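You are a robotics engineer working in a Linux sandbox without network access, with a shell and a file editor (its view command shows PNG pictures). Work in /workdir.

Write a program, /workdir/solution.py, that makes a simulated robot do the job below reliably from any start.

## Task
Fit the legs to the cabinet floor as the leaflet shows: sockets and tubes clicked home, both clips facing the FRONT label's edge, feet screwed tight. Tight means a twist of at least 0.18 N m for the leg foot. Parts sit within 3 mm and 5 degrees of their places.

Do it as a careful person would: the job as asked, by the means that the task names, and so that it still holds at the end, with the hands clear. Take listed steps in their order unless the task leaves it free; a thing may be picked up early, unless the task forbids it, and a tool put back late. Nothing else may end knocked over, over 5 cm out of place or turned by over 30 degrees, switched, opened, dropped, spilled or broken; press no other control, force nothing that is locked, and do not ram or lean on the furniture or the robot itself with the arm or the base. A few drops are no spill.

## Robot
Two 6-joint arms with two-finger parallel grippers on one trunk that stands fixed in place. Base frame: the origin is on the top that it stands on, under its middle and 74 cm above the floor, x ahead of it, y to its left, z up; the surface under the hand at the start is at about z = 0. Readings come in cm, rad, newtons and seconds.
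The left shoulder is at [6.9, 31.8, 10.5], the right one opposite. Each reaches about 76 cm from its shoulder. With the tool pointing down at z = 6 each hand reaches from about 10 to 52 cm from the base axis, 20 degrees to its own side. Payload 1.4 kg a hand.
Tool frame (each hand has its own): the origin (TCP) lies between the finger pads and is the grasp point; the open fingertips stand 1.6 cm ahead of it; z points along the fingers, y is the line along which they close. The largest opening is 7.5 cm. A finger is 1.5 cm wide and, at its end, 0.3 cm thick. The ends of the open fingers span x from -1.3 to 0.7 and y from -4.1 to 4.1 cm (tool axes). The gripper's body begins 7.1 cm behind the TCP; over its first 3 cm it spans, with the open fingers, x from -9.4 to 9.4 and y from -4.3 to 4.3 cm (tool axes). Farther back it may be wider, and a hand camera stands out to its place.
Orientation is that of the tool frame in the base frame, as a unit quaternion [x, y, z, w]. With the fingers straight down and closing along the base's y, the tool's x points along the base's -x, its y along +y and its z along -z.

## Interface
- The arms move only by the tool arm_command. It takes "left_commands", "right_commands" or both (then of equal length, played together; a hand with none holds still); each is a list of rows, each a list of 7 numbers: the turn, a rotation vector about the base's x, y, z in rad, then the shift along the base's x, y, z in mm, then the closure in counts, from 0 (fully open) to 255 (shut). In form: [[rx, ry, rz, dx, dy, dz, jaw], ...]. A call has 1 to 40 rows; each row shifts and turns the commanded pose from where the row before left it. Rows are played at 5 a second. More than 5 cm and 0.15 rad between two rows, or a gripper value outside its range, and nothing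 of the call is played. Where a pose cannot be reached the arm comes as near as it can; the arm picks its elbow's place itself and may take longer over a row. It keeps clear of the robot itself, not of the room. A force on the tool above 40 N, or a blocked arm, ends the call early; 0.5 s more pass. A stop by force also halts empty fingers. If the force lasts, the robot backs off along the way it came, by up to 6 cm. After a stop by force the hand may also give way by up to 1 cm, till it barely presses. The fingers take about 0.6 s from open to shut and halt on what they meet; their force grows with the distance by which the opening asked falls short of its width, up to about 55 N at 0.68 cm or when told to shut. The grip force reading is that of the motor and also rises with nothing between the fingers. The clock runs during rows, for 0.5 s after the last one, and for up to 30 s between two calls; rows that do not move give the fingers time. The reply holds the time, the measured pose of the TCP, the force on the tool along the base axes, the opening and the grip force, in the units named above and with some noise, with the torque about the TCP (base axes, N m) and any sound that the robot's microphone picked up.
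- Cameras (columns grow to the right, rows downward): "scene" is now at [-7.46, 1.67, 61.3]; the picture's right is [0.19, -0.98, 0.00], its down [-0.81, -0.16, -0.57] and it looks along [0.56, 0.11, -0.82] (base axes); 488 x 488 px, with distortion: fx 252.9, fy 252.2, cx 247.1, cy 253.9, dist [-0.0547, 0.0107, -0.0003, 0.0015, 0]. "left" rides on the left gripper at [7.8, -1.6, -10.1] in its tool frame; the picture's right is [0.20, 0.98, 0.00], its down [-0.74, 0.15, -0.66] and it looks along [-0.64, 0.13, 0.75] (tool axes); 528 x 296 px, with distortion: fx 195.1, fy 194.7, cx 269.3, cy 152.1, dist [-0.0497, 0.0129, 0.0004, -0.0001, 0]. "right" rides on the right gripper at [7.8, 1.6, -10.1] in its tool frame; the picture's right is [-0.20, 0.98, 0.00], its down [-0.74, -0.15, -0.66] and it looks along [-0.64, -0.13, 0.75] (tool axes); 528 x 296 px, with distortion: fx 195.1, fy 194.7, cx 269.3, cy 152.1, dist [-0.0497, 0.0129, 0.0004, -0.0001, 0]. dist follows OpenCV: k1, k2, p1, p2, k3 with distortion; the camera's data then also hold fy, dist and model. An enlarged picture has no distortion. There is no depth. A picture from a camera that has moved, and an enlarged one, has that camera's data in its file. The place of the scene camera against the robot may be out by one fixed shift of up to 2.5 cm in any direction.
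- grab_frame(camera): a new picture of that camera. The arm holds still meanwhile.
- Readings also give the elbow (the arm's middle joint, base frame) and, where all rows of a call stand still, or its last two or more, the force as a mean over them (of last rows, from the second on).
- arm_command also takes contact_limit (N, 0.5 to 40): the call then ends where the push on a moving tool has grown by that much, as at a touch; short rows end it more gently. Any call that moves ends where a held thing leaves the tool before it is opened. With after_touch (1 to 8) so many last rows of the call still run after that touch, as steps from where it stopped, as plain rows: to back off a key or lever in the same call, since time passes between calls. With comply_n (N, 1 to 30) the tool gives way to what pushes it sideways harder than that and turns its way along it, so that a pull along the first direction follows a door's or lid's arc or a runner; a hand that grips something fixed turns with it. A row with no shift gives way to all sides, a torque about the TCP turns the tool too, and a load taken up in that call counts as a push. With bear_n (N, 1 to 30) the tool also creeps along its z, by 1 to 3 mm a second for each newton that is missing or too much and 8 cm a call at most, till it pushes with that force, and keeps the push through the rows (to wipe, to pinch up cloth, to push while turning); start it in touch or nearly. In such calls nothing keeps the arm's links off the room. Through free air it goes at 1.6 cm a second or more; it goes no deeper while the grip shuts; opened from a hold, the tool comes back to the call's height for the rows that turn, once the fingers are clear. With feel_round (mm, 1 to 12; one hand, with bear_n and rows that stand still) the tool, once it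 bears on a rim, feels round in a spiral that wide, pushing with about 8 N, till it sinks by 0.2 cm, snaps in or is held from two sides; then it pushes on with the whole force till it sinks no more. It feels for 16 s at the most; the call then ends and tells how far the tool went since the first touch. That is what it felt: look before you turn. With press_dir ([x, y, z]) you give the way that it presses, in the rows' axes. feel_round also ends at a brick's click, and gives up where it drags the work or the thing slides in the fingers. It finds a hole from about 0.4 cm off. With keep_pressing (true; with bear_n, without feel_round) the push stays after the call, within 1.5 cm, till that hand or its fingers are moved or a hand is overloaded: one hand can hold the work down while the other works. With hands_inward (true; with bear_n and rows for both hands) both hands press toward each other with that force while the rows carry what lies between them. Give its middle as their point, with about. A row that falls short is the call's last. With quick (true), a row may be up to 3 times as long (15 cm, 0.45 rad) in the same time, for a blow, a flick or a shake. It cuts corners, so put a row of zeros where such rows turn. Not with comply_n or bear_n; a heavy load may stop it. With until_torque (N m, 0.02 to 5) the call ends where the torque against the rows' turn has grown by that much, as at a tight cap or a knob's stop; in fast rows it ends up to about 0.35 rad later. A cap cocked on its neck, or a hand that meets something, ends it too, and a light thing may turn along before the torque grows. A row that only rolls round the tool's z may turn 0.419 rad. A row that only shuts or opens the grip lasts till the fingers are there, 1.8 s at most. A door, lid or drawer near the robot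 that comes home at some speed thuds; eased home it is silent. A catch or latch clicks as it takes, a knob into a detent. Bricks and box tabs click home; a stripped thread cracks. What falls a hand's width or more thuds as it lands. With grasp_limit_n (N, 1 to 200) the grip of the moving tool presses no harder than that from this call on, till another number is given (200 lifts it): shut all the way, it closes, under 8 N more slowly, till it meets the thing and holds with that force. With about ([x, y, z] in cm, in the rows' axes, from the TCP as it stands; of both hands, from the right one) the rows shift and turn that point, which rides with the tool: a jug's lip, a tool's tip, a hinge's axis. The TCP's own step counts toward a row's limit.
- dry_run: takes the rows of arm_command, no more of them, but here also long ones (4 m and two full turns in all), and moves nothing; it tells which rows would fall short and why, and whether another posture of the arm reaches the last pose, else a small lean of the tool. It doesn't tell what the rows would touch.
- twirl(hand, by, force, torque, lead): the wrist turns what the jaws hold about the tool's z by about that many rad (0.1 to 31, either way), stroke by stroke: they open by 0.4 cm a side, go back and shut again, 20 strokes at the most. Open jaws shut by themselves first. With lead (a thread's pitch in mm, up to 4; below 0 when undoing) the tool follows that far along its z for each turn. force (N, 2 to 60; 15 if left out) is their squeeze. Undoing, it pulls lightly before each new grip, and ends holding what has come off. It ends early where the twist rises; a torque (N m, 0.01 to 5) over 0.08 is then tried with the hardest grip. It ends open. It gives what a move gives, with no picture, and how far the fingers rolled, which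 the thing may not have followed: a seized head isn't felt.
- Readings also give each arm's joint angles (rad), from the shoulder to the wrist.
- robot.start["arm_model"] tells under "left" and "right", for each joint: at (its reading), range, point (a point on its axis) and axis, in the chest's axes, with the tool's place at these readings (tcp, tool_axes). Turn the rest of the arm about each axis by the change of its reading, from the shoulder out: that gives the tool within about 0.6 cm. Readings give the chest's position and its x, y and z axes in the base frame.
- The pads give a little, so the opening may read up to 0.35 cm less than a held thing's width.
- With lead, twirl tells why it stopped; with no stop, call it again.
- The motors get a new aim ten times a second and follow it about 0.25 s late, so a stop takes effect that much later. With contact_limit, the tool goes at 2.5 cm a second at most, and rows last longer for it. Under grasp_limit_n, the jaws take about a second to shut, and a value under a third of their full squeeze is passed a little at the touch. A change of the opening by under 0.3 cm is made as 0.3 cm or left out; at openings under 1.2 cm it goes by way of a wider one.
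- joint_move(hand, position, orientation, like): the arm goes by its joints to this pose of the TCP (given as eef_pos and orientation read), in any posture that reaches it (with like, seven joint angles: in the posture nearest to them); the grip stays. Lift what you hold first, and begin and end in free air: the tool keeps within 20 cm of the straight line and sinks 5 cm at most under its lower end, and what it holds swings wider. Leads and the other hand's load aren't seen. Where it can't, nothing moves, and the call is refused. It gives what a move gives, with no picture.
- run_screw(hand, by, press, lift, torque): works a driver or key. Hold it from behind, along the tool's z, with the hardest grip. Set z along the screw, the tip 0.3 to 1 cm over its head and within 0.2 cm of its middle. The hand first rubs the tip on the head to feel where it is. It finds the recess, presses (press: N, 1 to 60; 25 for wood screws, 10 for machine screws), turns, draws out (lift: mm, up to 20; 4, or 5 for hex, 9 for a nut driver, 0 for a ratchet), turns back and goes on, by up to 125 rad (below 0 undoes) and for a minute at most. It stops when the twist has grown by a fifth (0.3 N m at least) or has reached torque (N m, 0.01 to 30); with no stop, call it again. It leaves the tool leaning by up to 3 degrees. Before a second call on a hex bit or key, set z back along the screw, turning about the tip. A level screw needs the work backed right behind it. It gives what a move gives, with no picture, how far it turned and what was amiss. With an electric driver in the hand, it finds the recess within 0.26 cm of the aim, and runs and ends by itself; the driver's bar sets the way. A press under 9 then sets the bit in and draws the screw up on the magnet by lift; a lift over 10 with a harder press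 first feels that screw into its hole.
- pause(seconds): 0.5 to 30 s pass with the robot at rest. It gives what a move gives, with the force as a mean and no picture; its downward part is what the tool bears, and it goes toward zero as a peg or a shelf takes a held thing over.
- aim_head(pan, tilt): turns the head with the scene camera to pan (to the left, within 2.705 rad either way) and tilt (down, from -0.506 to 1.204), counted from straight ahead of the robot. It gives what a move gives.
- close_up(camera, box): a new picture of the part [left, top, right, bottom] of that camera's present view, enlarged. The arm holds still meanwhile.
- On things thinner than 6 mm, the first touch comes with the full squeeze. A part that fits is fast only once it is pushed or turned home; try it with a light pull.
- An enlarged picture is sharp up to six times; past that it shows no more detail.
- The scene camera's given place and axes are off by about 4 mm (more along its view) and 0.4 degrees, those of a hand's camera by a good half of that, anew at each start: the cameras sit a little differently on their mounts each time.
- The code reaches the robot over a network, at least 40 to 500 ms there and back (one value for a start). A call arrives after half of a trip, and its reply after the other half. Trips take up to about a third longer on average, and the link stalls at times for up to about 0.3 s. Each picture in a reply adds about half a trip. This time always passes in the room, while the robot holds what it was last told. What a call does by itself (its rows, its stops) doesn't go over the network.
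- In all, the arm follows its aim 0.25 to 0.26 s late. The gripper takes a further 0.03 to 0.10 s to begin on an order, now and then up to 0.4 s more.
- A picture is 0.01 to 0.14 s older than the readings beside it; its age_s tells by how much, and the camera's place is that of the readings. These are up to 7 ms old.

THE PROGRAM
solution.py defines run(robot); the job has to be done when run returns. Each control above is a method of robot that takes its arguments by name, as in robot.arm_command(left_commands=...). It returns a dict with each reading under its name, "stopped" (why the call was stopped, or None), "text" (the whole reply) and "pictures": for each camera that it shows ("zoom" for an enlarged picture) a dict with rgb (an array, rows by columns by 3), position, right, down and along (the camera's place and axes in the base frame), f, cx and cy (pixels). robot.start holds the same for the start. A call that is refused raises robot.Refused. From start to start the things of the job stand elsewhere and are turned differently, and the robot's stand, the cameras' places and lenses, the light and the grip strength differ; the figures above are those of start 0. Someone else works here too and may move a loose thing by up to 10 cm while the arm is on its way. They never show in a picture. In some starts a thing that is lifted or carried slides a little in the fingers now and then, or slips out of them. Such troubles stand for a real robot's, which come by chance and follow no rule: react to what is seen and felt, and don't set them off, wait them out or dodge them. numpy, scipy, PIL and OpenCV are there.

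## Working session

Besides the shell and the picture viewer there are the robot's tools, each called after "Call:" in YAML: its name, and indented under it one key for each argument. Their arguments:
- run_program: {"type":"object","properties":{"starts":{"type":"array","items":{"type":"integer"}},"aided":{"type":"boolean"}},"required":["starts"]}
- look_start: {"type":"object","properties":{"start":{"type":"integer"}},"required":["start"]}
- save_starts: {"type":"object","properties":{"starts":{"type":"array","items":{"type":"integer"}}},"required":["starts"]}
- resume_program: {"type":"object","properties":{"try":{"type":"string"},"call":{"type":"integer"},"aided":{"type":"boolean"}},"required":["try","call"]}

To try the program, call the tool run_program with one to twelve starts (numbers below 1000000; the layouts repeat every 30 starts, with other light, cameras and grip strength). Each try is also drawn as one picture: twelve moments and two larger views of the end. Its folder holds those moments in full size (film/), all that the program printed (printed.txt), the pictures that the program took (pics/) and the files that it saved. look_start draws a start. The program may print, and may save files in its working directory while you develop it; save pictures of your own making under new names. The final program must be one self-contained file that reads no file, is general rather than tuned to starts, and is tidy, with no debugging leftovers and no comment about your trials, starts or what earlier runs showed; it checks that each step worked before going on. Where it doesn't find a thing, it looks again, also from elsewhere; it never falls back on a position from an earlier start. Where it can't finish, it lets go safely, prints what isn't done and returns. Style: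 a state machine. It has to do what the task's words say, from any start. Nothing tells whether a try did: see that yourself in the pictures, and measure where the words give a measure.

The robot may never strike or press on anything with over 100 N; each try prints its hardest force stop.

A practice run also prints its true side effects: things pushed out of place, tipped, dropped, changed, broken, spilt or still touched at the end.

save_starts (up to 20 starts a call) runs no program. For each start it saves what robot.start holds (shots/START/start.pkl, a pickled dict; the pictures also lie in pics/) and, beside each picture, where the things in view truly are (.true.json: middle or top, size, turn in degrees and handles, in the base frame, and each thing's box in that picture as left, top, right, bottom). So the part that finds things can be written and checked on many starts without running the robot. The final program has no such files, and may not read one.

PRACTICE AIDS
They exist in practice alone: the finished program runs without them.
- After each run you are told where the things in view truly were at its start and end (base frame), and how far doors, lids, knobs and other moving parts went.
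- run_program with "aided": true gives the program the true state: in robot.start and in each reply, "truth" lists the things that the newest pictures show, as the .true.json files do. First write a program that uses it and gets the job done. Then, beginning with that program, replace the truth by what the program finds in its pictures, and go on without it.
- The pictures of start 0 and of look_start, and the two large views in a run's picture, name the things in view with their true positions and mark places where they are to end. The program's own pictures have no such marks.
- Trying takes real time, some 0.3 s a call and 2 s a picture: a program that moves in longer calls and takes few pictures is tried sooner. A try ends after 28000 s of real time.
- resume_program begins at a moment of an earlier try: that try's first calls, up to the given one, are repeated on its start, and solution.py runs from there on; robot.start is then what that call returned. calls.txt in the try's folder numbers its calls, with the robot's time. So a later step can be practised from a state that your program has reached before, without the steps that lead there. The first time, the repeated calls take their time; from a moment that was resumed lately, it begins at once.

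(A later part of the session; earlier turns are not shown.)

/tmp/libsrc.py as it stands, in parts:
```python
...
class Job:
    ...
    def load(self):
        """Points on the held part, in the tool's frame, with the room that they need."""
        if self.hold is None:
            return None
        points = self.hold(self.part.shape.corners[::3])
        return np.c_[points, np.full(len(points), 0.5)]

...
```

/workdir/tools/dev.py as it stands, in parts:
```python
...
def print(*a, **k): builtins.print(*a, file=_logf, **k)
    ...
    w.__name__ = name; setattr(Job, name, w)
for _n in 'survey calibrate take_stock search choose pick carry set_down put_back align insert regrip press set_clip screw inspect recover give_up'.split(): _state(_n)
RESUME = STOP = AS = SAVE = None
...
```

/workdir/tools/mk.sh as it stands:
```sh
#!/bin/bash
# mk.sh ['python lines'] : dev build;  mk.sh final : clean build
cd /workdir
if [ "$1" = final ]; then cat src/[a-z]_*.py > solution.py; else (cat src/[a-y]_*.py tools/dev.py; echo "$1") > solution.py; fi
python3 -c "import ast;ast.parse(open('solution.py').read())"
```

```bash
cd /workdir && sed -n 290,560p src/k_job.py; cat src/z_run.py; cat src/h_find.py
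```

```text
        if self.carries > MOST_CARRIES:
            return self.put_back
        tool = self.planner.plan_put(arm, part, self.hold, width, None if self.stand else self.seat, self.stand)
        if tool is None:
            tool, self.stand = self.planner.plan_set_down(arm, part, self.hold, width, self.seat)
        if tool is None:
            return self.put_back
        self.travel(arm, arm.angles_for(tool.shifted(UP * (3.0 if self.stand else part.kind.depth + 2))))
        return self.set_down if self.stand else self.align

    def hold_has_changed(self):
        """Measures the hold anew, and tells whether the part has slid so far that the plan for it is void."""
        if not self.arm.holds(self.take.width):
            raise Trouble(f"the {self.part.kind.name} has left the {self.arm.side} hand")
        before, self.hold = self.hold, self.eyes.held(self.arm, self.part.kind, self.hold)
        change = self.hold @ before.inv()
        return np.linalg.norm(change.p) > 1.2 or np.linalg.norm(rotvec(change.R)) > 0.15

    def set_down(self):
        arm, part = self.arm, self.part
        if self.hold_has_changed():
            return self.carry
        site = self.eyes.site(arm, self.stand.p, [Body(part.shape, arm.pose @ self.hold)])
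        usable = site and np.linalg.norm(site(self.stand.p) - self.stand.p) < 1.5
        tool = self.tool_at(site @ self.stand if usable else self.stand)
        self.put_down(tool)
        part.pose, self.stand = self.stand, None
        self.world.parts.append(part)
        return self.choose

    def put_back(self):
        """Lets a part that cannot be placed as it is held down where it came from."""
        lowest = (self.origin @ self.hold)(self.part.shape.corners)[:, 2].min()
        tool = self.origin.shifted(UP * (self.world.level(self.origin.p) - lowest))
        self.travel(self.arm, self.arm.angles_for(tool.shifted(UP * 3.0)))
        self.put_down(tool)
        return self.survey

    def align(self):
        """Brings the held part over its seat, by what the hand's camera sees of both."""
        arm, kind = self.arm, self.part.kind
        for _ in range(4):
            home = self.world.board @ self.seat.home
            site = None if self.hold_has_changed() else self.sight_site(home(UP * kind.depth))
            if site is None:
                return self.carry
            self.goal = self.tool_at(site @ home)
            error = self.goal @ arm.pose.inv()
            near = np.linalg.norm((self.goal.p - arm.pose.p)[:2]) < 0.5 and np.linalg.norm(rotvec(error.R)) < 0.04
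            arm.go_straight(self.goal.shifted(UP * (kind.depth + 0.9)), step=1.0)
            if near:
                return self.insert
        raise Trouble(f"the {kind.name} could not be brought over its seat")

    def enter(self, goal):
        """Lowers the held part in small steps, each mending the last one's error; tells whether it found the way in."""
        arm, kind = self.arm, self.part.kind
        way_in = min(1.0, kind.depth - kind.loose)
        inside = goal.shifted(UP * (kind.depth - way_in))
        arm.step_to(goal.shifted(UP * (kind.depth + 0.5)))
        for _ in range(4):
            arm.step_to(goal.shifted(UP * (kind.depth + 0.2)))
            if np.linalg.norm((arm.pose.p - goal.p)[:2]) < 0.13:
                break
        for share in (0.2, 0.6, 1.0):
            level = goal.shifted(UP * (kind.depth - share * way_in))
            arm.step_to(level)
            if self.height_over(level) > 0.3:
                break
        if self.height_over(inside) > 0.45 * way_in:
            arm.bear([arm.angles_for(inside)] * 2, 4.0)
        return self.height_over(inside) <= 0.45 * way_in

    def slide_down(self):
        """Slides a part that has found the way in down to where it rests, wiggling it if it sticks."""
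        arm, rest = self.arm, self.goal.shifted(UP * (self.part.kind.loose - 0.1))
        if self.height_over(rest) > 0.38:
            arm.bear(arm.straight_path(rest, step=0.7), 2.0)
        for radius, push in ((0.2, 5.0), (0.4, 8.0)):
            if self.height_over(rest) > 0.38:
                circle = [rest.shifted(radius * turn_about(UP, angle) @ AHEAD) for angle in np.arange(0, 7, 0.7)]
                arm.bear([arm.angles_for(pose) for pose in circle + [rest]], push)
        return self.height_over(rest) <= 0.38

    def insert(self):
        arm, seat, kind = self.arm, self.seat, self.part.kind
        self.link.sounds.clear()
        asides = [np.zeros(3)] + [0.33 * turn_about(UP, angle) @ AHEAD for angle in np.radians([0, 180, 60, 240, 120, 300])]
        self.goal = next(filter(self.enter, map(self.goal.shifted, asides)), None)
        if self.goal is None or not self.slide_down() or not arm.holds(self.take.width):
            raise Trouble(f"{seat} did not go in")
        seat.state = "loose"
        if kind is CLIP:
            return self.set_clip
        if kind is not FOOT and press_costs(arm, self.goal[None], spare=0.04)[0] < NO_WAY:
            return self.press
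        arm.exert(arm.angles, 0.0)
        self.let_go()
        return self.choose

    def regrip(self):
        """Takes a part anew where it sits, to push it home or to turn it."""
        seat = self.seat
        self.part = Part(seat.kind, self.world.board @ seat.pose)
        self.take = self.planner.plan_regrip(seat, self.part.pose)
        arm = self.take.arm
        self.travel(arm, arm.angles_for((self.part.pose @ self.take.tool).shifted(UP * HOVER)), self.take.opening)
        site = self.sight_site(self.part.middle, without=seat)
        if site is None:
            return self.regrip
        height, yaw, match = self.sight_seated(site)
        home = site @ self.world.board @ seat.home
        self.close_on(home @ upright(UP * height, yaw))
        self.goal = home @ self.take.tool
        self.link.sounds.clear()
        return self.set_clip if seat.kind is CLIP else self.press

    def sight_seated(self, site):
        seat, arm = self.seat, self.arm
        middle = (site @ self.world.board @ seat.pose)(seat.kind.shape.middle)
        view = self.eyes.zoom(arm.side, middle, seat.kind.shape.radius + 1.5)
        height, yaw, match = self.eyes.seated(view, seat, site, [self.eyes.fingers(arm)])
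        if match < 0.4:
            seat.state = "empty"
            raise Trouble(f"{seat} is not in its seat")
        return height, yaw, match

    def press(self):
        """Pushes a socket or a tube down, harder and harder, till it clicks."""
        arm, q = self.arm, self.arm.angles_for(self.goal)
        for force in PRESS_FORCES:
            if self.link.heard_snap() or arm.exert(q, force)["stopped"]:
                break
        arm.exert(q, 0.0)
        self.let_go()
        if not self.link.heard_snap():
            return self.retry(f"{self.seat} did not click")
        self.seat.state = "fast"
        return self.choose

    def set_clip(self):
        """Seats the clip on the tube's collar, facing the front, and looks at it."""
        arm, seat = self.arm, self.seat
        arm.bear(arm.straight_path(self.goal), 6.0)
        arm.exert(arm.angles, 0.0)
        self.let_go(CLIP.depth + 1.5)
        site = self.sight_site((self.world.board @ seat.home).p, without=seat) or Pose()
        height, seat.yaw, _ = self.sight_seated(site)
        if abs(seat.yaw) < CLIP_TOLERANCE and height < 0.2:
            seat.state = "fast"
        return self.choose

    def screw(self):
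        """Turns a foot down, stroke by stroke, till it stops; tightens it, and looks whether it is down."""
        seat = self.seat
        arm, lean, first, last = self.planner.plan_strokes(seat)
        centre = (self.world.board @ seat.home)(UP * FOOT.grips[0].height)
        start = Pose(tool_turn(first, lean), centre)
        self.travel(arm, self.around(arm).lifted(arm.angles_for(start.shifted(UP * FOOT.loose)), 4.0), FULL_OPENING)
        site = self.sight_site(centre, without=seat)
        if site is None:
            return self.screw
        tight = self.turn_down(site @ start, first - last, self.sight_seated(site)[0])
        arm.set_opening(FULL_OPENING, rows=2)
        arm.follow(arm.rows_through([arm.angles, self.around(arm).lifted(arm.angles, 4.0)], step=2.0))
        if self.sight_seated(self.sight_site(centre, without=seat) or Pose())[0] > 0.17 or not tight:
            return self.retry(f"{seat} is not tight yet")
        seat.state = "fast"
        return self.choose

    def turn_down(self, start, sweep, height):
        """Turns a foot that stands so high clockwise, in strokes that begin at start; tells whether it came to a stop.
        The strokes are quick while the foot is surely free, and then feel for its stop."""
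        arm, turned = self.arm, 0.0

        def stroke(end, sink, step):
            shares = eased(math.ceil(abs(end - turned) / step + 2))
            tools = Pose(turn_about(-UP, turned + shares * (end - turned)) @ start.R,
                         start.p + np.outer(np.maximum(height - shares * sink, 0), UP))
            return [arm.angles_for(tools[k]) for k in range(len(shares))]

        self.come_down(start.shifted(UP * height), 0.4)
        for _ in range(MOST_STROKES):
            sink = THREAD_LEAD * (sweep - turned)
            free = height - sink > 0.12
            arm.grip(FOOT.grips[0].width, 22)
            pace = dict(quick=True) if free else dict(until_torque=0.35)
            stopped = arm.bear(stroke(sweep, sink, 0.26 if free else 0.135), 3.0, **pace)["stopped"]
            if (stopped or arm.read("moment")[2] > RISING_TWIST) and self.tighten():
                return True
            reached = sweep / 2 + wrap(-Pose(arm.pose.R @ start.R.T).yaw - sweep / 2)
            height, turned = height - THREAD_LEAD * (reached - turned), reached
            arm.set_opening(FULL_OPENING, rows=2)
            if height < -0.45:
                break
            back = 0.0 if sweep - turned < 0.6 else turned
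            arm.follow(stroke(back, 0.0, 0.26), quick=True)
            turned = back
        return False

    def tighten(self):
        """Twists the foot with the hardest grip, and tells whether it held against the twist."""
        arm = self.arm
        arm.grip(FOOT.grips[0].width)
        for _ in range(5):
            arm.exert(arm.angles, 6.0, TIGHT_TWIST)
            if not RISING_TWIST < arm.read("moment")[2] < LEAST_TWIST:
                break
        tight = arm.read("moment")[2] >= LEAST_TWIST
        arm.exert(arm.angles, 0.0)
        return tight

    # ---- states: ending and mending

    def inspect(self):
        """With the hands clear, looks at each leg's foot and clip."""
        world = self.world
        for arm in self.arms.values():
            self.park(arm)
        self.refit_board(self.find_board())
        robot = self.eyes.robot_bodies()
        for leg, hole in enumerate(world.board(HOLES)):
            view = self.eyes.zoom("scene", hole + UP * 6, 8)
            site = Fit([view], world.assembly(), Pose(None, hole), LOCAL_SLACK, robot).search(15).motion
            for seat in world.seats:
                if seat.leg == leg and seat.kind in (CLIP, FOOT):
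                    height, seat.yaw, match = self.eyes.seated(view, seat, site, robot)
                    if match > 0.45 and (height > 0.3 or abs(seat.yaw) > 1.5 * CLIP_TOLERANCE):
                        seat.state = "loose"
        if any(seat.state != "fast" for seat in world.seats):
            return self.choose
        print("Done: all four legs are fitted.")
        return None

    def recover(self):
        """Gets the hand clear after a setback. A part that is still held is carried on; else everything is looked at anew."""
        arm = self.arm
        if arm is None:
            return self.survey
        if self.hold and arm.holds(self.take.width) and self.seat.state == "empty":
            arm.follow(arm.rows_through([arm.angles, self.around(arm).lifted(arm.angles, self.part.kind.depth + 2)], step=2.0))
            return self.carry
        self.hold = None
        if not arm.is_near(STOWED_ANGLES):
            arm.set_opening(max(arm.width, self.take.opening if self.take else 0), rows=2)
            arm.follow(arm.rows_through([arm.angles, self.around(arm).lifted(arm.angles, HOVER)], step=2.0))
        return self.survey

    def give_up(self):
        try:
            if self.hold and self.seat.state == "empty" and self.arm.holds(self.take.width):
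                self.put_back()
            if self.arm and self.arm.jaw > 250:
                self.let_go()
            for arm in self.arms.values() if self.world.board else ():
                self.park(arm)
        except Trouble as trouble:
            print(f"The hands could not be cleared: {trouble}")
        print("Not done: " + ", ".join(str(seat) for seat in self.world.seats if seat.state != "fast") + ".")


def run(robot):
    job = Job(robot)
    job.run(job.survey)

# ---------------------------------------------------------------- finding things in pictures

WORK_AREA = np.array([[-6.0, -95.0], [74.0, 95.0]])
MAP_SCALE = 3.0
PART_SCALE = 8.0


def resized(view, factor):
    rgb = cv2.resize(view.rgb, None, fx=factor, fy=factor, interpolation=cv2.INTER_AREA if factor < 1 else cv2.INTER_CUBIC)
    (f, fy), (cx, cy) = view.focal * factor, (view.centre + 0.5) * factor - 0.5
    right, down, along = view.pose.R.T
    return View(dict(rgb=rgb, right=right, down=down, along=along, position=view.pose.p, f=f, fy=fy, cx=cx, cy=cy, dist=view.dist))


def map_of(views, level):
    """The work area at one level as if seen from far above, pieced together from the views."""
    (near, right), (far, left) = WORK_AREA
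    xs, ys = np.arange(far, near, -1 / MAP_SCALE), np.arange(left, right, -1 / MAP_SCALE)
    points = grid(xs, ys, [level]).reshape(len(xs), -1, 3)
    best = np.argmax([unit(points - view.pose.p) @ view.pose.axis for view in views], 0)
    rgb = np.choose(best[..., None], [view.sample(view.rgb, view.project(points)) for view in views])
    return View(dict(rgb=rgb, right=-LEFT, down=-AHEAD, along=-UP, position=UP * (level + 1e4), f=1e4 * MAP_SCALE,
                     cx=left * MAP_SCALE, cy=far * MAP_SCALE))


def flat_slack(shift, yaw, height=0.0, tilt=0.0):
    return [shift, shift, height, tilt, tilt, yaw]


def guess_board(chart):
    """The board's rough pose, from its yellow face and the blue FRONT label on it."""
    warmth, greenness, _ = np.moveaxis(chart.colours - chart.wood, 2, 0)
    patches, count = ndimage.label(ndimage.binary_opening(warmth + 1.5 * greenness > 0.35, iterations=2))
    label, guesses = grid(*np.linspace(*FRONT_LABEL, 8).T, [0]), []
    for patch in 1 + np.nonzero(np.bincount(patches.ravel())[1:] > 450 * MAP_SCALE ** 2)[0]:
        outline = chart.on_level(np.argwhere(patches == patch)[:, ::-1], BOARD_TOP)
        middle, sides, angle = cv2.minAreaRect(outline[:, :2].astype(np.float32))
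        if np.abs(np.sort(sides) - (26, 40)).max() < 5:
            yaw = math.radians(angle + 90 * (sides[0] > sides[1]))
            guesses += [upright([*middle, BOARD_TOP], yaw + flip) for flip in (0, np.pi)]
    blueness = [np.mean(chart.sample(warmth, chart.project(guess(label))) < -0.75) for guess in guesses]
    return guesses[np.argmax(blueness)] if guesses and max(blueness) > 0.15 else None


def best_placed(view, shape, poses, reach, slack, screens=(), count=4):
    """Tries the shape near each of the poses and returns the pose that matches best, with its match."""
    starts = []
    for pose in poses:
        fit = Fit([view], [Body(shape, pose)], pose, slack, screens)
        starts += [(score, fit.motion_of(state) @ pose) for score, state in fit.starts(view, reach, 2)]
    fits = [Fit([view], [Body(shape, pose)], pose, slack, screens).refine() for _, pose in sorted(starts, key=lambda s: -s[0])[:count]]
    best = max(fits, key=lambda fit: fit.match, default=None)
    return (best.motion @ best.frame, best.match) if best else (None, 0.0)


def find_holder(views):
    middle = [*WORK_AREA.mean(0), HOLDER_TOP]
    poses = [upright(middle, yaw) for yaw in np.radians(np.arange(0, 90, 5))]
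    pose, match = best_placed(map_of(views, HOLDER_TOP), HOLDER, poses, WORK_AREA[1, 1] * MAP_SCALE, flat_slack(200, 0.05), count=6)
    return pose if match > 0.35 else None


def find_leaflet(view, board):
    poses = [upright([x, board.p[1] + y, 0], yaw) for x, y, yaw in grid([42, 52, 62], [-15, -5, 5, 15], np.arange(-0.21, 0.22, 0.07))]
    pose, match = best_placed(view, LEAFLET, poses, 9 * view.scale_at(poses[0].p), flat_slack(30, 0.05))
    return pose if match > 0.5 else None


class PartFinder:
    """Explains the patches of a picture that are grey, not wooden, by parts in their resting postures."""

    def __init__(self, view, world, screens, known, around, area=WORK_AREA):
        factor = PART_SCALE / view.scale_at(around)
        self.view = resized(view, min(factor, 1.5))
        self.world, self.screens = world, list(screens)
        warmth, greenness, brightness = np.moveaxis(self.view.colours, 2, 0)
        self.tone = brightness / self.view.wood[2]
        self.grey = (warmth < self.view.wood[0] - 0.19) & (warmth > -0.3) & (np.abs(greenness) < 0.25)
        self.hidden = np.zeros_like(self.grey)
        for screen in self.screens:
            if screen.shape not in (BOARD, HOLDER):
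                self.hidden |= screen.silhouette(self.view, 4)
        printed = Body(BOARD_PRINT, world.board).silhouette(self.view) & ~self.on_board_face()
        self.open = self.grey & ~self.hidden & ~printed & ~self.wide_patches()
        ground = self.ground(3.0)[..., :2]
        self.searched = ((ground > area[0]) & (ground < area[1])).all(2)
        for part in known:
            self.claim(part)

    def ground(self, level):
        width, height = self.view.size
        return self.view.on_level(grid(np.arange(height), np.arange(width))[:, ::-1], level).reshape(height, width, 3)

    def on_board_face(self):
        x, y, _ = np.moveaxis(self.world.board.inv()(self.ground(BOARD_TOP)), 2, 0)
        return (np.abs(x) < 12.7) & (np.abs(y) < 19.7) & ((np.abs(y) > 5.8) | (x > 4.3) | (np.abs(x + 4.65) < 4.35))

    def wide_patches(self):
        """Pale areas that are too wide for a part."""
        disc = cv2.getStructuringElement(cv2.MORPH_ELLIPSE, (int(7 * PART_SCALE) | 1,) * 2)
        pale = (self.grey & (self.tone > 1.1)).astype(np.uint8)
        return ndimage.binary_dilation(cv2.morphologyEx(pale, cv2.MORPH_OPEN, disc), iterations=4) & (self.tone > 1.0)

    def claim(self, part):
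        covered = part.silhouette(self.view)
        self.screens.append(part)
        self.hidden |= covered
        self.open &= ~ndimage.binary_dilation(covered, iterations=4)

    def find(self, kinds, limit=25, least=0.48):
        found = []
        for _ in range(limit):
            density = cv2.GaussianBlur(self.open.astype(np.float32), (0, 0), 1.1 * PART_SCALE) * self.searched
            row, column = np.unravel_index(np.argmax(density), density.shape)
            if density[row, column] < 0.42:
                break
            part = self.explain(np.array([column, row]), kinds, least)
            if part:
                found.append(part)
                self.claim(part)
            self.open &= np.hypot(*(np.indices(density.shape) - np.array([row, column])[:, None, None])) > 1.5 * PART_SCALE
        return found

    def explain(self, seed, kinds, least):
        """The part that best accounts for the patch round this pixel, if any does."""
        near = tuple(slice(max(0, c - 8), c + 9) for c in seed[::-1])
        tones = self.tone[near][self.open[near]]
        kinds = [kind for kind in kinds if np.mean((tones > kind.tone[0]) & (tones < kind.tone[1])) > 0.15] if len(tones) else []
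        best = None
        for rank in range(3):
            for part in [part for kind in kinds for part in self.starts(kind, kind.postures[rank], seed)]:
                self.polish(part)
                part.score -= 0.03 * rank
                if part.score > (best.score if best else least):
                    best = part
            if best and best.score > 0.72:
                break
        return best

    def starts(self, kind, posture, seed):
        """Where near the seed the kind's edges match best in this posture, and where they do when it is turned round."""
        height = posture(kind.shape.middle)[2]
        level = self.world.level(self.view.on_level(seed, height + BOARD_TOP))
        spot = self.view.on_level(seed, height + level) - UP * height
        reach = int(0.8 * kind.shape.radius * self.view.scale_at(spot))
        starts = []
        for yaw in np.arange(0, 6.2, np.pi / 14) if kind.has_yaw(posture) else [0.0]:
            part = Part(kind, upright(spot, yaw) @ posture)
            points, directions = seen_edges(self.view, [part], gap=3.0)
            if len(points) >= 25:
                scores = shift_scores(self.view, *edge_pixels(self.view, points, directions), reach, 1.5)
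                scores += 0.3 * self.fill_scores(part, reach) - 0.3
                row, column = np.unravel_index(np.argmax(scores), scores.shape)
                pixel = seed + np.array([column, row]) - reach
                base = self.view.on_level(pixel, height + self.world.level(self.view.on_level(pixel, height + level))) - UP * height
                starts.append((scores[row, column], yaw, Part(kind, upright(base, yaw) @ posture)))
        starts = sorted((start for start in starts if start[0] > 0.07), key=lambda start: -start[0])
        turned = [start for start in starts if abs(wrap(start[1] - starts[0][1])) > 2.5]
        return [start[2] for start in starts[:2] + turned[:1]]

    def fill_scores(self, part, reach):
        """How much of the part's outline is filled with unexplained grey, for each shift of up to reach pixels each way."""
        covered = part.silhouette(self.view).astype(np.float32)
        left, top, width, height = cv2.boundingRect(covered.astype(np.uint8))
        filled = np.pad(self.open + 0.7 * self.hidden, reach, constant_values=0.7).astype(np.float32)
        filled = filled[top:top + height + 2 * reach, left:left + width + 2 * reach]
        return cv2.matchTemplate(filled, covered[top:top + height, left:left + width], cv2.TM_CCORR) / covered.sum()

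    def polish(self, part):
        """Fits the part closely and scores it by its edges and by how much of its outline has its colour."""
        slack = flat_slack(1.5, 0.2 if part.kind.has_yaw(part.pose) else 0, 0.25)
        fit = Fit([self.view], [part], Pose(None, part.middle), slack, self.screens).refine((7, 5, 3, 2))
        part.pose = fit.motion @ part.pose
        covered = part.silhouette(self.view, 1)
        inside = ndimage.binary_erosion(covered, iterations=2) & ~self.hidden
        whole = len(part.shape.edges(part.pose.inv()(self.view.pose.p), 0.3)[0])
        shown = len(seen_edges(self.view, [part], self.screens, 0.3 * self.view.scale_at(part.middle))[0])
        crowded = any(screen.gap(part.corners).min() < -1.3 for screen in self.screens)
        if crowded or shown < 0.45 * whole or inside.sum() < 20:
            return
        low, high = part.kind.tone
        right_tone = low < np.median(self.tone[inside]) < high
        part.score = right_tone * fit.match * self.grey[inside].mean() ** 2 * min(1.0, shown / whole + 0.15)


def find_parts(tiles, world, screens):
    """The parts on a survey's tiles, each a spot and a view. A tile first answers for the area nearest to its spot;
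    what is missing then is sought on the whole tiles."""
    spots, parts = np.array([spot[:2] for spot, _ in tiles]), []
    for overlap in (1, 20):
        for spot, view in tiles:
            halfway, offset = (spots + spot[:2]) / 2, spots - spot[:2]
            area = (np.where(offset < -1, halfway - overlap, WORK_AREA[0]).max(0),
                    np.where(offset > 1, halfway + overlap, WORK_AREA[1]).min(0))
            known = [part for part in parts if part.score > 0.62]
            kinds = KINDS if overlap == 1 else world.missing(known)
            if kinds:
                parts = merged(world, parts + PartFinder(view, world, screens, known, spot, area).find(kinds))
    return parts


def merged(world, parts):
    """The best of the sightings of each part, and no more parts than are still needed."""
    kept = []
    for part in sorted(parts, key=lambda part: -part.score):
        if part.kind in world.missing(kept) and all(other.gap(part.middle[None])[0] > 0.8 for other in kept):
            kept.append(part)
    return kept
```

```bash
cd /workdir && cat tools/tplan.py tools/sum.py tools/sub.py; sed -i "s/for _n in 'survey calibrate take_stock search choose pick carry/for _n in 'survey calibrate take_stock search choose shift pick carry/" tools/dev.py; tools/mk.sh ""; cat tools/mc.py
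```

```text
from lib import *
import glob
NM={'leg socket':SOCKET,'leg tube':TUBE,'leg foot':FOOT,'toe kick clip':CLIP}
def layout(s):
    T={}
    for fn in glob.glob(f'../shots/{s}/pics/*.true.json'):
        for t in json.load(open(fn))['things']: T[(t['name'],tuple(t['centre']))]=t
    for fn in glob.glob(f'../runs/017_start{s}/log.pkl'):
        for e in pickle.load(open(fn,'rb')):
            for t in e['truth']: T[(t['name'],tuple(t['centre']))]=t
    W=World()
    for t in T.values():
        c=np.array(t['centre']); y=np.radians(t['yaw'])
        if 'cabinet' in t['name']: W.board=upright([*c[:2],2]); W.leaflet=upright([c[0]+18.5,c[1],0])
        if 'holder' in t['name']: W.holder=upright([*c[:2],2.2],y)
        if t['name'] in NM:
            k=NM[t['name']]; z=max(0,t['foot_top_z'][0])
            if k is CLIP: P=upright([c[0]-.75*np.sin(y),c[1]+.75*np.cos(y),0],y-np.pi/2)
            elif t['tilt']>20: P=upright([*c[:2],0],y+np.pi)@k.postures[1]
            else: P=upright([*c[:2],z])
            W.parts.append(Part(k,P))
    return W
class FakeRobot:
    def __init__(s,n): s.start=pickle.load(open(f'../shots/{n}/start.pkl','rb'))
def setq(a,q): a.link.readings[a.side+'_joint angles']=a.kin.to_reading(q)
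def tilt(P): return round(math.degrees(math.acos(min(1,-P.axis[2]))))
def sim(s,verbose=False):
    W=layout(s); link=Link(FakeRobot(s)); arms={h:Arm(link,h) for h in HANDS}; PL=Planner(W,arms); out=[]; rows=0; t0=time.time()
    for a in arms.values(): setq(a,a.rest_angles)
    def go(a,P,op,load=None):
        nonlocal rows
        q=a.angles_for(P); r=PL.around(a).route(q,op,load); rows+=len(r); setq(a,q)
    for seat in W.seats:
        k=seat.kind; G=grasps_of(k); line=''
        if not [p for p in W.parts if p.kind is k]: seat.state='fast'; out.append('-'); continue
        try:
            part=PL.choose_part(seat)
            for n in range(5):
                pl=PL.plan_pick(part,seat)
                if pl is None: raise Trouble('no pick %s'%part.middle)
                tk,stand=pl; a=tk.arm; tool=part.pose@tk.tool; hold=tk.tool.inv(); w=tk.width
                go(a,tool.shifted(UP*HOVER),opening_for(w)); W.parts.remove(part)
                put=PL.plan_put(a,part,hold,w,None if stand else seat,stand)
                if put is None: raise Trouble('put None %s stand %s opening %.1f width %.1f'%(a.side,stand and stand.p,tk.opening,w))
                go(a,put.shifted(UP*(HOVER if stand else k.depth+2)),w,np.c_[hold(k.shape.corners[::4]),np.full(len(k.shape.corners[::4]),.5)])
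                line+='%s%d/%d>%d'%(a.side[0].upper(),tilt(tk.tool),tilt(tool),tilt(put))
                if not stand: break
                line+='@%d,%d '%tuple(stand.p[:2]); part.pose=stand; W.parts.append(part)
            seat.state='loose'
            if k in(SOCKET,TUBE) and press_costs(a,put[None])[0]>=NO_WAY:
                tk=PL.plan_regrip(seat,W.board@seat.pose); line+=' re%s%d'%(tk.arm.side[0].upper(),tilt(tk.tool))
            if k is FOOT:
                a,lean,h0,h1=PL.plan_strokes(seat); line+=' s%s%d:%.1f'%(a.side[0].upper(),round(np.degrees(lean)),h0-h1)
        except Trouble as e: line+=' !!'+str(e); W.parts=[p for p in W.parts if p is not part]
        seat.state='fast'; out.append(line)
    print(s,W.board.p[:2],'%.0fs'%(time.time()-t0),'rows',rows)
    for a,b in ((0,4),(4,8),(8,10),(10,14)): print('    ',' | '.join(out[a:b]))
if __name__=='__main__':
    for k in KINDS: t0=time.time(); g=grasps_of(k); print(k.name,len(g.widths),g.families.max()+1,round(time.time()-t0,2))
    for s in map(int,sys.argv[1:]): sim(s)
"sum.py RUNPREFIX... [-cN]: setbacks with context"
import sys,glob,re
c=int(next((a[2:] for a in sys.argv if a.startswith('-c')),2))
for a in sys.argv[1:]:
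  if a.startswith('-'): continue
  for run in sorted(glob.glob('/workdir/runs/'+a+'*')):
    try: L=[l.rstrip() for l in open(run+'/log.txt')]
    except FileNotFoundError: continue
    n=lambda w: sum(bool(re.match(r'\[\d+\] t=\d+ '+w,l)) for l in L)
    print('==',run.split('/')[-1],' '.join('%s %d'%(w.lower(),n(w)) for w in 'SURVEY SEARCH PICK SET_DOWN REGRIP SCREW PUT_BACK'.split() if n(w)),'miss',sum('enter False' in l for l in L),'|',' '.join(x[:150] for x in L[-2:] if not x.startswith(' ')))
    k=0
    for i,l in enumerate(L):
        if k>=8: break
        if l.startswith(('Setback','Traceback')) or ('~' in l and not re.search('None (heard: snap|stops so)|torque grew',l)):
            k+=1; st=next((x for x in L[i::-1] if x.startswith('[')),'')
            if l.startswith('Setback'):
                print('  ',st[:130])
                for x in L[max(0,i-c):i]:
                    if not x.startswith('['): print('     ',x.strip()[:150])
            print('    >',l.strip()[:170])
def sub(f,a,b,n=1):
    f='/workdir/src/'+f; s=open(f).read(); assert s.count(a)>=1,(f,a)
    assert n==0 or s.count(a)==1,('many',f,a)
    open(f,'w').write(s.replace(a,b))
from tplan import *
rng=np.random.default_rng(int(sys.argv[1])); N=int(sys.argv[2])
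def stage(W,n):
    "n seats done"
    for seat in W.seats[:n]:
        seat.state='fast'; ps=[p for p in W.parts if p.kind is seat.kind]
        if ps: W.parts.remove(ps[rng.integers(len(ps))])
def dense(part):
    c=part.corners; m=part.middle; return np.vstack([c,(c+np.roll(c,16,0))/2])
def hitwho(W,arms,part):
    obs=[b for b in W.bodies(part)]+POLE+[arm_base(a.kin)[1] for a in arms.values()]
    for b in obs:
        if np.linalg.norm(b.middle-part.middle)<b.shape.radius+6 and b.gap(dense(part)).min()<-0.02: return b
def nm(b): return getattr(getattr(b,'kind',None),'name',None) or {id(BOARD):'board',id(HOLDER):'holder',id(LEAFLET):'leaflet'}.get(id(b.shape),'leg' if any(b.shape is k.shape for k in KINDS) else 'robot')
def cases():
  while True:
    s=rng.integers(20); W=layout(s); link=Link(FakeRobot(s)); arms={h:Arm(link,h) for h in HANDS}; PL=Planner(W,arms)
    for a in arms.values(): setq(a,a.rest_angles)
    n=rng.integers(14); stage(W,n); seat=W.seats[n]; ps=[p for p in W.parts if p.kind is seat.kind]
    if not ps: continue
    part=ps[rng.integers(len(ps))]; k=part.kind; mode=rng.choice(['move','drop']); who='-'
    d=turn_about(UP,rng.uniform(0,6.28))@AHEAD
    if mode=='move':
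        lvl=W.level(part.middle); part.pose=part.pose.shifted(d*rng.uniform(4,10))
        if W.level(part.middle)!=lvl or hitwho(W,arms,part): continue
    else:
        at=part.middle+rng.uniform(0,1)**2*((W.board@seat.pose).p-part.middle)+d*rng.uniform(0,5); at[2]=W.level(at)+0.03
        if at[2]>0.5 and at[2]<1.5: continue
        post=k.postures[rng.choice(3,p=[.25,.6,.15] if k is not CLIP else [.6,.2,.2]) if k is not TUBE else 1]
        part.pose=upright(at,rng.uniform(0,6.28))@post
        if hitwho(W,arms,part): continue
        if k.round and k.has_yaw(part.pose):
            d=unit(np.cross(part.pose.axis,UP))*rng.choice([-1,1])
            for _ in range(int(rng.uniform(0,12)/.2)):
                old=part.pose; part.pose=old.shifted(d*.2); b=hitwho(W,arms,part)
                if b or abs(W.level(part.middle)-at[2])>.1: part.pose=old; who=nm(b) if b else '-'; break
    yield s,W,PL,part,seat,mode,who
if __name__=='__main__':
  from collections import Counter
  C=Counter(); bad=[]
  for i,(s,W,PL,part,seat,mode,who) in zip(range(N),cases()):
    ok=lambda: any(PL.take_costs(a,part,margin=m).min()<NO_WAY for m in MARGINS for a in PL.arms.values())
    r='ok'
    if not ok():
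        keep=W.parts; W.parts=[part]; r='clear' if ok() else 'dead'; W.parts=keep
        if r=='dead':
            t0=time.time()
            try: tk,goal=PL.plan_shift(part,seat); T=part.pose@tk.tool; r='shift'; who+=' SHIFT lean %d slant %.2f rise %.1f goal %s %.0fs'%(tilt(T),T.R[2,1],T.p[2]-part.corners.mean(0)[2],goal.p.round(0),time.time()-t0)
            except Trouble: pass
            print(s,mode,part.kind.name,part.middle.round(1),'board',W.board.inv()(part.middle)[:2].round(0),'tilt',180-tilt(part.pose),who,flush=True); bad.append((s,W,PL,part,seat,mode,who))
    C[mode,r]+=1
  print(C)
```

```bash
cd /workdir/tools && (timeout 560 python3 tplan.py 0 1 2 3 4 5 6 7 8 9 > /tmp/tp_a.txt 2>&1 & timeout 560 python3 tplan.py 10 11 12 13 14 15 16 17 18 19 > /tmp/tp_b.txt 2>&1; wait); cat /tmp/tp_a.txt /tmp/tp_b.txt | cut -c1-220
```

```text
socket 1176 49 0.22
tube 1584 66 0.36
clip 507 507 0.85
foot 2280 95 0.37
0 [32. 21.] 19s rows 458
     L0/0>0 | L0/0>0 | L10/10>10 | L0/0>0
     L20/20>20 | L20/20>20 | R36/50>36 reL10 | R20/20>20
     L28/28>28@36,24 L0/0>0 | L20/20>20
     L44/44>44 sL0:4.1 | L20/20>20 sL0:4.3 | R36/36>36 sL12:2.5 | R20/20>20 sL0:4.2
1 [ 32. -19.] 19s rows 437
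     L20/20>20 | L0/0>0 | R10/10>10 | R10/10>10
     R20/20>20 | R10/10>10 | R10/10>10 | R10/10>10
     L20/20>20 | L0/0>0@18,12 R10/10>10
     R36/36>36 sR18:2.5 | R10/10>10 sR0:4.2 | R28/28>28 sR0:4.2 | R10/10>10 sR0:4.3
2 [ 32. -19.] 25s rows 479
     L20/20>20 | L0/0>0 | R10/10>10 | R0/0>0
     R75/9>9@33,-15 R44/40>44 reR20 | R10/10>10 | R10/10>10 | R20/20>20
     L10/10>10 | L0/0>0@24,12 R10/10>10
     R44/44>44 sR18:2.5 | R10/10>10 sR0:4.2 | R44/44>44 sR0:4.2 | R10/10>10 sR0:4.3
3 [ 32. -19.] 26s rows 518
     L20/20>20 | L0/0>0 | R10/10>10 | R0/0>0
     R105/21>21@14,9 L44/40>44 reR20 | R10/10>10 | R10/10>10 | R10/10>10
     L10/10>10 | L0/0>0@18,12 R10/10>10
     R44/44>44 sR18:2.5 | R10/10>10 sR0:4.2 | R28/28>28 sR0:4.2 | R10/10>10 sR0:4.3
4 [ 32. -19.] 33s rows 533
     L20/20>20 | L0/0>0 | R10/10>10 | R20/20>20
     R90/6>6@14,9 L44/40>44 reR20 | R10/10>10 | R10/10>10 | R105/21>21@30,-19 R44/40>44 reR10
     L20/20>20 | L0/0>0@24,12 R10/10>10
     R36/36>36 sR18:2.5 | R10/10>10 sR0:4.2 | R28/28>28 sR0:4.2 | R10/10>10 sR0:4.3
5 [ 32. -19.] 25s rows 505
     R10/10>10 | L0/0>0 | R10/10>10 | R20/20>20
     R120/39>36@15,14 L44/40>44 reR20 | R10/10>10 | R10/10>10 | R10/10>10
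     L10/10>10 | L0/0>0@24,12 R10/10>10
     R36/36>36 sR18:2.5 | R10/10>10 sR0:4.2 | R28/28>28 sR0:4.2 | R10/10>10 sR0:4.3
6 [ 32. -19.] 19s rows 450
     L20/20>20 | L0/0>0 | R10/10>10 | R20/20>20
     R20/20>20 | R10/10>10 | R10/10>10 | R10/10>10
     L10/10>10 | L20/20>20@18,12 R10/10>10
     R44/44>44 sR18:2.5 | R10/10>10 sR0:4.2 | R28/28>28 sR0:4.2 | R10/10>10 sR0:4.3
7 [ 27. -19.] 19s rows 415
     L10/10>10 | L10/10>10 | R10/10>10 | R10/10>10
     R10/10>10 | R10/10>10 | R10/10>10 | R0/0>0
     L10/10>10 | L0/0>0@24,12 R10/10>10
     R20/20>20 sR6:3.6 | R10/10>10 sR0:4.2 | R10/10>10 sR0:4.2 | -
8 [ 32. -19.] 17s rows 438
     L20/20>20 | L0/0>0 | R10/10>10 | R20/20>20
     R20/20>20 | R10/10>10 | R10/10>10 | R10/10>10
     L20/20>20 | L28/28>28@24,-18 R0/0>0
     R36/36>36 sR18:2.5 | R10/10>10 sR0:4.2 | R36/36>36 sR0:4.2 | R10/10>10 sR0:4.3
9 [ 32. -14.] 17s rows 413
     L10/10>10 | L0/0>0 | R28/28>28 | R10/10>10
     R20/20>20 | R10/10>10 | R10/10>10 | R10/10>10
     L10/10>10 | L20/20>20@30,-12 R0/0>0
     R28/28>28 sL18:2.0 | R20/20>20 sL0:4.1 | R10/10>10 sR0:4.1 | -
socket 1176 49 0.23
tube 1584 66 0.35
clip 507 507 0.85
foot 2280 95 0.36
10 [32. -9.] 37s rows 516
     L10/10>10 | L0/0>0 | R20/20>20 | L36/36>36 reR0
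     R90/6>6@27,-15 L44/40>44 reL20 | R10/10>10 | R10/10>10 | R75/9>9@39,-3 R44/40>44 reR10
     L10/10>10 | L36/36>36@36,-12 R0/0>0
     R36/36>36 sL12:2.3 | R20/20>20 sL0:4.2 | R10/10>10 sR0:4.2 |  !!no pick [ 13.5  -20.     1.96]
11 [ 32. -19.] 19s rows 476
     R20/20>20 | L0/0>0 | R10/10>10 | R0/0>0
     R90/6>6@14,9 L44/40>44 reR20 | R10/10>10 | R10/10>10 | R10/10>10
     L28/28>28 | R36/36>36
     R28/28>28 sR18:2.5 | R10/10>10 sR0:4.2 | R20/20>20 sR0:4.2 | R10/10>10 sR0:4.3
12 [32. 21.] 19s rows 473
     L0/0>0 | L0/0>0 | L10/10>10 | L0/0>0
     L20/20>20 | L52/32>52 reL10 | R28/28>28 | R10/10>10
     L20/20>20 | L44/44>44@24,48 L0/0>0
     L28/28>28 sL0:4.1 | L10/10>10 sL0:4.3 | R36/36>36 sL12:2.5 | R20/20>20 sL0:4.2
13 [32. 21.] 19s rows 468
     L0/0>0 | L0/0>0 | L10/10>10 | L0/0>0
     L10/10>10 | L10/10>10 | R105/21>21@27,14 L52/32>52 reL10 | L10/10>10
     L0/0>0 | L10/10>10
     L20/20>20 sL0:4.1 | L44/44>44 sL0:4.3 | R36/36>36 sL12:2.5 | R20/20>20 sL0:4.2
14 [32. -9.] 17s rows 453
     L10/10>10 | L0/0>0 | R36/36>36 reR10 | R28/28>28
     R75/9>9@33,-14 R44/40>44 reL20 | R10/10>10 | R10/10>10 | R10/10>10
     L10/10>10 | L44/44>44
     R36/36>36 sL12:2.3 | R28/28>28 sL0:4.2 | R10/10>10 sR0:4.2 | R10/10>10 sR0:4.3
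15 [ 32. -19.] 19s rows 447
     L20/20>20 | L0/0>0 | R10/10>10 | R20/20>20
     R75/9>9@33,-15 R44/40>44 reR20 | R10/10>10 | R10/10>10 | R20/20>20
     L10/10>10 | R28/28>28
     R28/28>28 sR18:2.5 | R10/10>10 sR0:4.2 | R20/20>20 sR0:4.2 | R20/20>20 sR0:4.3
16 [ 27. -19.] 18s rows 496
     L10/10>10 | L0/0>0 | R10/10>10 | R10/10>10
     R10/10>10 | R10/10>10 | R10/10>10 | R90/6>6@14,9 L44/40>44@24,-24 R0/0>0
     L20/20>20 | R20/20>20
     R28/28>28 sR6:3.6 | R10/10>10 sR0:4.2 | R20/20>20 sR0:4.2 | -
17 [ 32. -19.] 19s rows 458
     L20/20>20 | L0/0>0 | R10/10>10 | R10/10>10
     R28/28>28 | R10/10>10 | R10/10>10 | R52/35>52 reR10
     L20/20>20 | L0/0>0@24,12 R10/10>10
     R28/28>28 sR18:2.5 | R10/10>10 sR0:4.2 | R28/28>28 sR0:4.2 | R10/10>10 sR0:4.3
18 [ 32. -19.] 19s rows 491
     L20/20>20 | L0/0>0 | R10/10>10 | R20/20>20
     R20/20>20 | R36/48>36 reL10 | R10/10>10 | R0/0>0
     L20/20>20 | L0/0>0@24,12 R10/10>10
     R44/44>44 sR18:2.5 | R10/10>10 sR0:4.2 | R28/28>28 sR0:4.2 | R20/20>20 sR0:4.3
19 [ 32. -19.] 27s rows 451
     R10/10>10 | L0/0>0 | R10/10>10 | R20/20>20
     R90/6>6@14,9 L44/40>44 reR20 | R10/10>10 | R10/10>10 | R10/10>10
     L10/10>10 | L44/44>44@30,-18 R0/0>0
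     R28/28>28 sR18:2.5 | R10/10>10 sR0:4.2 | R28/28>28 sR0:4.2 | -
```

```bash
cd /workdir && ls runs | tail -60 | tr '\n' ' '; ls -d runs/*start10 runs/*start40; for r in $(ls -d runs/03*start10 runs/03*start40 2>/dev/null); do grep -n "PICK.*foot" $r/log.txt; done; python3 - <<'E'
import json,glob
T={}
for fn in glob.glob('shots/10/pics/*.true.json'):
    for t in json.load(open(fn))['things']: T[(t['name'],tuple(t['centre']))]=t
for t in T.values(): print({k:v for k,v in t.items() if k not in('box',)})
E
```

```text
013_start1 014_start1 015_start1 016_start1 017_start0 017_start10 017_start12 017_start15 017_start17 017_start18 017_start2 017_start3 018_start1 019_start1 020_start1 021_start1 022_start1 023_start1 024_start1 025_start1 026_start1 027_start1 028_start1 029_start1 030_start1 031_start0 031_start10 032_start12 032_start15 032_start17 032_start18 032_start2 032_start3 033_start12 034_start17 035_start17 036_start11 036_start13 036_start14 036_start16 036_start19 036_start31 036_start4 036_start5 036_start6 036_start7 036_start8 036_start9 037_start11 037_start30 037_start32 037_start33 037_start34 037_start35 037_start37 037_start4 037_start41 037_start42 037_start43 037_start49 runs/017_start10
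runs/031_start10
233:[371] t=611 PICK left the back left foot at [ 13.6 -19.6   1.9] tilt 63 grasp 52 w5.2 tool 17 stand None
247:[407] t=658 PICK left the back left foot at [ 13.6 -19.6   2. ] tilt 63 grasp 36 w5.2 tool 29 stand None
283:[473] t=797 PICK right the front left foot at [ 54.5 -48.    2.3] tilt 0 grasp 28 w5.2 tool 28 stand None
316:[533] t=930 PICK right the back right foot at [ 16.1 -54.1   2.3] tilt 0 grasp 20 w5.2 tool 20 stand None
353:[594] t=1064 PICK right the front right foot at [ 14.4 -42.    2.3] tilt 0 grasp 10 w5.2 tool 10 stand None
{'name': 'cabinet floor', 'centre': [32.0, -9.0, 1.1], 'size': [40.0, 26.0, 1.8], 'yaw': -90.0, 'tilt': 0, 'foot_top_z': [0.2, 2.0]}
{'name': 'toe kick clip', 'centre': [54.1, 17.5, 0.9], 'size': [5.2, 5.9, 1.8], 'yaw': -164.0, 'tilt': 0, 'foot_top_z': [0.0, 1.8]}
{'name': 'toe kick clip', 'centre': [45.5, 20.9, 0.9], 'size': [5.2, 5.9, 1.8], 'yaw': -107.0, 'tilt': 0, 'foot_top_z': [0.0, 1.8]}
{'name': 'leg socket', 'centre': [20.8, 19.1, 1.9], 'size': [5.8, 5.8, 3.7], 'yaw': -77.0, 'tilt': 0, 'foot_top_z': [0.0, 3.7]}
{'name': 'leg tube', 'centre': [25.0, -36.2, 4.4], 'size': [4.2, 4.2, 8.8], 'yaw': -89.0, 'tilt': 0, 'foot_top_z': [0.0, 8.8]}
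{'name': 'leg foot', 'centre': [13.5, -20.0, 2.0], 'size': [5.4, 5.4, 4.6], 'yaw': 30.0, 'tilt': 63, 'foot_top_z': [-1.7, 5.8]}
{'name': 'leg socket', 'centre': [24.7, 32.1, 1.9], 'size': [5.8, 5.8, 3.7], 'yaw': -67.0, 'tilt': 0, 'foot_top_z': [0.0, 3.7]}
{'name': 'leg tube', 'centre': [31.4, -36.7, 4.4], 'size': [4.2, 4.2, 8.8], 'yaw': -103.0, 'tilt': 0, 'foot_top_z': [0.0, 8.8]}
{'name': 'leg foot', 'centre': [13.9, -42.4, 2.3], 'size': [5.4, 5.4, 4.6], 'yaw': -116.0, 'tilt': 0, 'foot_top_z': [0.0, 4.6]}
{'name': 'leg socket', 'centre': [32.4, 20.4, 1.9], 'size': [5.8, 5.8, 3.7], 'yaw': 173.0, 'tilt': 0, 'foot_top_z': [0.0, 3.7]}
{'name': 'leg tube', 'centre': [38.6, -34.2, 2.1], 'size': [4.2, 4.2, 8.8], 'yaw': 164.0, 'tilt': 84, 'foot_top_z': [-0.4, 4.7]}
{'name': 'leg foot', 'centre': [15.6, -54.4, 2.3], 'size': [5.4, 5.4, 4.6], 'yaw': 24.0, 'tilt': 0, 'foot_top_z': [0.0, 4.6]}
{'name': 'leg socket', 'centre': [37.0, 29.1, 1.9], 'size': [5.8, 5.8, 3.7], 'yaw': -99.0, 'tilt': 0, 'foot_top_z': [0.0, 3.7]}
{'name': 'leg tube', 'centre': [51.3, -36.9, 2.1], 'size': [4.2, 4.2, 8.8], 'yaw': -77.0, 'tilt': 84, 'foot_top_z': [-0.4, 4.7]}
{'name': 'leg foot', 'centre': [54.4, -49.1, 2.3], 'size': [5.4, 5.4, 4.6], 'yaw': 11.0, 'tilt': 0, 'foot_top_z': [0.0, 4.6]}
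{'name': 'foot holder', 'centre': [34.5, -48.5, 1.1], 'size': [14.0, 14.0, 2.2], 'yaw': -90.0, 'tilt': 0, 'foot_top_z': [0.0, 2.2]}ls: cannot access 'runs/*start40': No such file or directory
```

```bash
cd /workdir && sed -n 228,262p runs/031_start10/log.txt | cut -c1-250; grep -n -B8 -A3 "other arm" runs/037_start43/log.txt | cut -c1-300; grep -l "other arm" runs/*/log.txt
```

```text
[364] t=604 SET_CLIP 
     bear (6.0,) [-0.9  2.3 -6.5  1.3  0.4 -0.1] F[-4.0, 10.7, 2.4] M[-0.11, -0.15, -0.01] w5.76
     exert (0.0,) [-0.4 -1.1  2.5 -0.2 -0.2 -0. ] F[-2.8, 3.9, -1.8] M[-0.05, -0.02, -0.01] w5.76
     site m0.72 n892 [-1.  -3.7  5.1 -0.5  0.3  0.1] (1) f063 o0.93/87
     seated m0.72 n293 [ 0.2  0.2 -0.1  0.1  0.   0.3] (5) f064
[371] t=611 PICK left the back left foot at [ 13.6 -19.6   1.9] tilt 63 grasp 52 w5.2 tool 17 stand None
      ~ 372 618.3 arm_command None left hand out of reach, approached as far as the arm can: row 20 (row 20: the arm would meet the other arm; short by 0.9 cm and 0.0 rad)
     part m0.67 n303 [-4.1 -3.6  3.8  0.  -0.2  0.5] (1) f065
      ~ 374 620.2 arm_command None left hand out of reach, approached as far as the arm can: row 2 (row 2: the arm would meet the other arm; short by 0.6 cm and 0.0 rad)
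     settle [ 0.   9.  44.  -0.5 -0.1 -0.4]
     settle [-1.1 10.1 45.9 -0.2  0.  -0. ]
Setback: the left hand did not get down to the foot
[379] t=626 RECOVER 
      ~ 381 628.8 arm_command None left hand out of reach, approached as far as the arm can: row 3 (row 3: the arm would meet the other arm; short by 0.6 cm and 0.0 rad)
      truth [('floor', 32.0, -9.0, 1.1, 0), ('clip', 23.7, 5.5, 7.7, 0), ('clip', 23.7, -23.5, 7.7, 0), ('socket', 40.0, -23.5, 3.0, 0), ('tube', 24.5, -23.5, 6.8, 0), ('foot', 13.5, -20.0, 2.0, 63), ('socket', 24.5, 5.5, 3.0, 0), ('tube', 40.0, -23.
[381] t=629 SURVEY 
[407] t=658 TAKE_STOCK 
     board [31.86 -8.33  2.  ] 0.018 leaflet [51.32 -7.94  0.  ] holder [ 35.1  -47.73   2.2 ]
      [('foot', 13.6, -19.6, 63, 0.69), ('foot', 54.5, -48.0, 0, 0.67), ('foot', 16.1, -54.1, 0, 0.67), ('foot', 14.4, -42.0, 0, 0.63)] cpu 7.8
[407] t=658 PICK left the back left foot at [ 13.6 -19.6   2. ] tilt 63 grasp 36 w5.2 tool 29 stand None
     part m0.59 n288 [-5.7 -3.5  5.3  0.  -0.1  1. ] (1) f066
     part m0.58 n299 [-0.4  2.2  0.7  0.  -0.  -8.4] (1) f067
     settle [ 0.3  1.  -2.4  0.3 -0.   0.1]
     settle [ 0.1  0.2  0.  -0.  -0.  -0.1]
     grip F[1.5, -5.0, -0.2] M[0.08, -0.09, 0.07] w5.23
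[420] t=688 CARRY 
[421] t=692 ALIGN 
     held m0.64 n340 [-0.4  0.9 -0.5 -0.  -0.  -0. ] (1) f068
     site m0.80 n100 [-0.3  2.8  0.9 -0.1 -0.4  0.3] (1) f069 o0.95/50
     held m0.66 n340 [ 0.   0.  -0.   0.   0.1  0. ] (1) f070
     site m0.84 n94 [-0.7  2.8  1.1  0.1 -0.3  0.2] (1) f071 o0.95/49
[429] t=700 INSERT true off [-1. -1. 31.] thought [-1.2  0.4 32.6] yaw 53.0
     enter True [-0.5 -1.  12.3  0.2  0.5 -0.2] F[-0.8, -0.6, 1.1] M[0.02, -0.06, 0.07] w5.23
     bear (2.0,) [-0.4 -0.8 -0.2 -0.3 -0.   0.1] F[2.5, -6.6, 3.9] M[0.03, 0.15, -0.05] w5.23
     exert (0.0,) [-0.5 -0.7 -0.  -0.   0.  -0.1] F[0.0, -0.7, 0.1] M[0.0, -0.03, 0.01] w5.23
239-     bear (3.0,) [ 2.1 -3.1 -0.1 -1.1 -0.6 87.4] F[-2.1, -0.3, 0.3] M[-0.02, 0.03, -0.04] w5.21
240-     grip F[-0.1, -0.3, -0.4] M[-0.01, 0.0, 0.02] w5.16
241-     exert (6.0, 0.95) [ 0.7 -1.2 -0.4 -0.2 -0.1 -0.8] F[2.9, -0.4, 6.4] M[-0.04, 0.19, 0.75] w5.16
242-     exert (0.0,) [-0.4  0.4  0.3  0.1  0.1  0.3] F[0.0, 1.1, 1.0] M[0.02, 0.04, 0.08] w5.16
243-     site m0.68 n830 [ 1.  -0.2  0.8  0.3  0.2  0. ] (1) f066 o0.93/183
244-     seated m0.72 n353 [-0.2  0.1 -0.7 -0.   0.   0. ] (3) f067
245-[372] t=564 PICK left the front left foot at [ 16.4 -26.3   2.3] tilt 0 grasp 52 w5.2 tool 52 stand None
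246-     part m0.58 n297 [-5.9 -2.2  7.6 -0.9  0.7 -0. ] (1) f068
247:      ~ 377 574.2 arm_command None left hand out of reach, approached as far as the arm can: row 1 (row 1: the arm would meet the other arm; short by 1.4 cm and 0.052 rad)
248-Traceback (most recent call last):
249-  File "solution.py", line 2421, in run
250-    job = Job(robot); job.run(job.survey)
runs/031_start10/log.txt
runs/037_start43/log.txt
```

```bash
cd /workdir && ls exp old tools; grep -l dry_run exp/* old/* tools/*.py 2>/dev/null; grep -rh "would meet\|would" runs/*/printed.txt runs/*/log.txt 2>/dev/null | sed 's/[0-9.]\+/N/g' | sort | uniq -c | sort -rn | head -20 | cut -c1-260
```

```text
exp:
e1.py
e10.py
e2.py
e3.py
e4.py
e5.py
e6.py
e7.py
e8.py
e9.py

old:
src1

tools:
_a.py
_e.py
an1.py
an10.py
an11.py
an12.py
an2.py
an3.py
an4.py
an5.py
an6.py
an7.py
an8.py
an9.py
dev.py
e1.py
e2.py
e3.py
e4.py
e5.py
exp_base.py
kin0.py
lib.py
mc.py
mk.sh
reach.py
refine.py
show.py
sub.py
sum.py
surv.py
t12.py
t13.py
t14.py
t15.py
t16.py
t17.py
t18.py
t19.py
t20.py
t21.py
t22.py
t23.py
t24.py
t25.py
t26.py
tfind.py
tile.py
tplan.py
truth.py
tsite.py
      7       ~ N N arm_command None right hand out of reach, approached as far as the arm can: row N (row N: the arm would meet the robot's body; short by N cm and N rad)
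      4       ~ N N arm_command None left hand out of reach, approached as far as the arm can: row N (row N: the arm would meet the other arm; short by N cm and N rad)
      2       ~ N N arm_command None left hand out of reach, approached as far as the arm can: row N (row N: the arm would meet the robot's body; short by N cm and N rad)
      1 right hand would fall short: row N, N, N, N, N, N (row N: joint N at its end (N is at the shoulder); short by N cm and N rad; no clear posture reaches the last pose from here)
      1 N dict_keys(['stopped', 'text', 'right hand would fall short', 'truth', 'pictures'])
```

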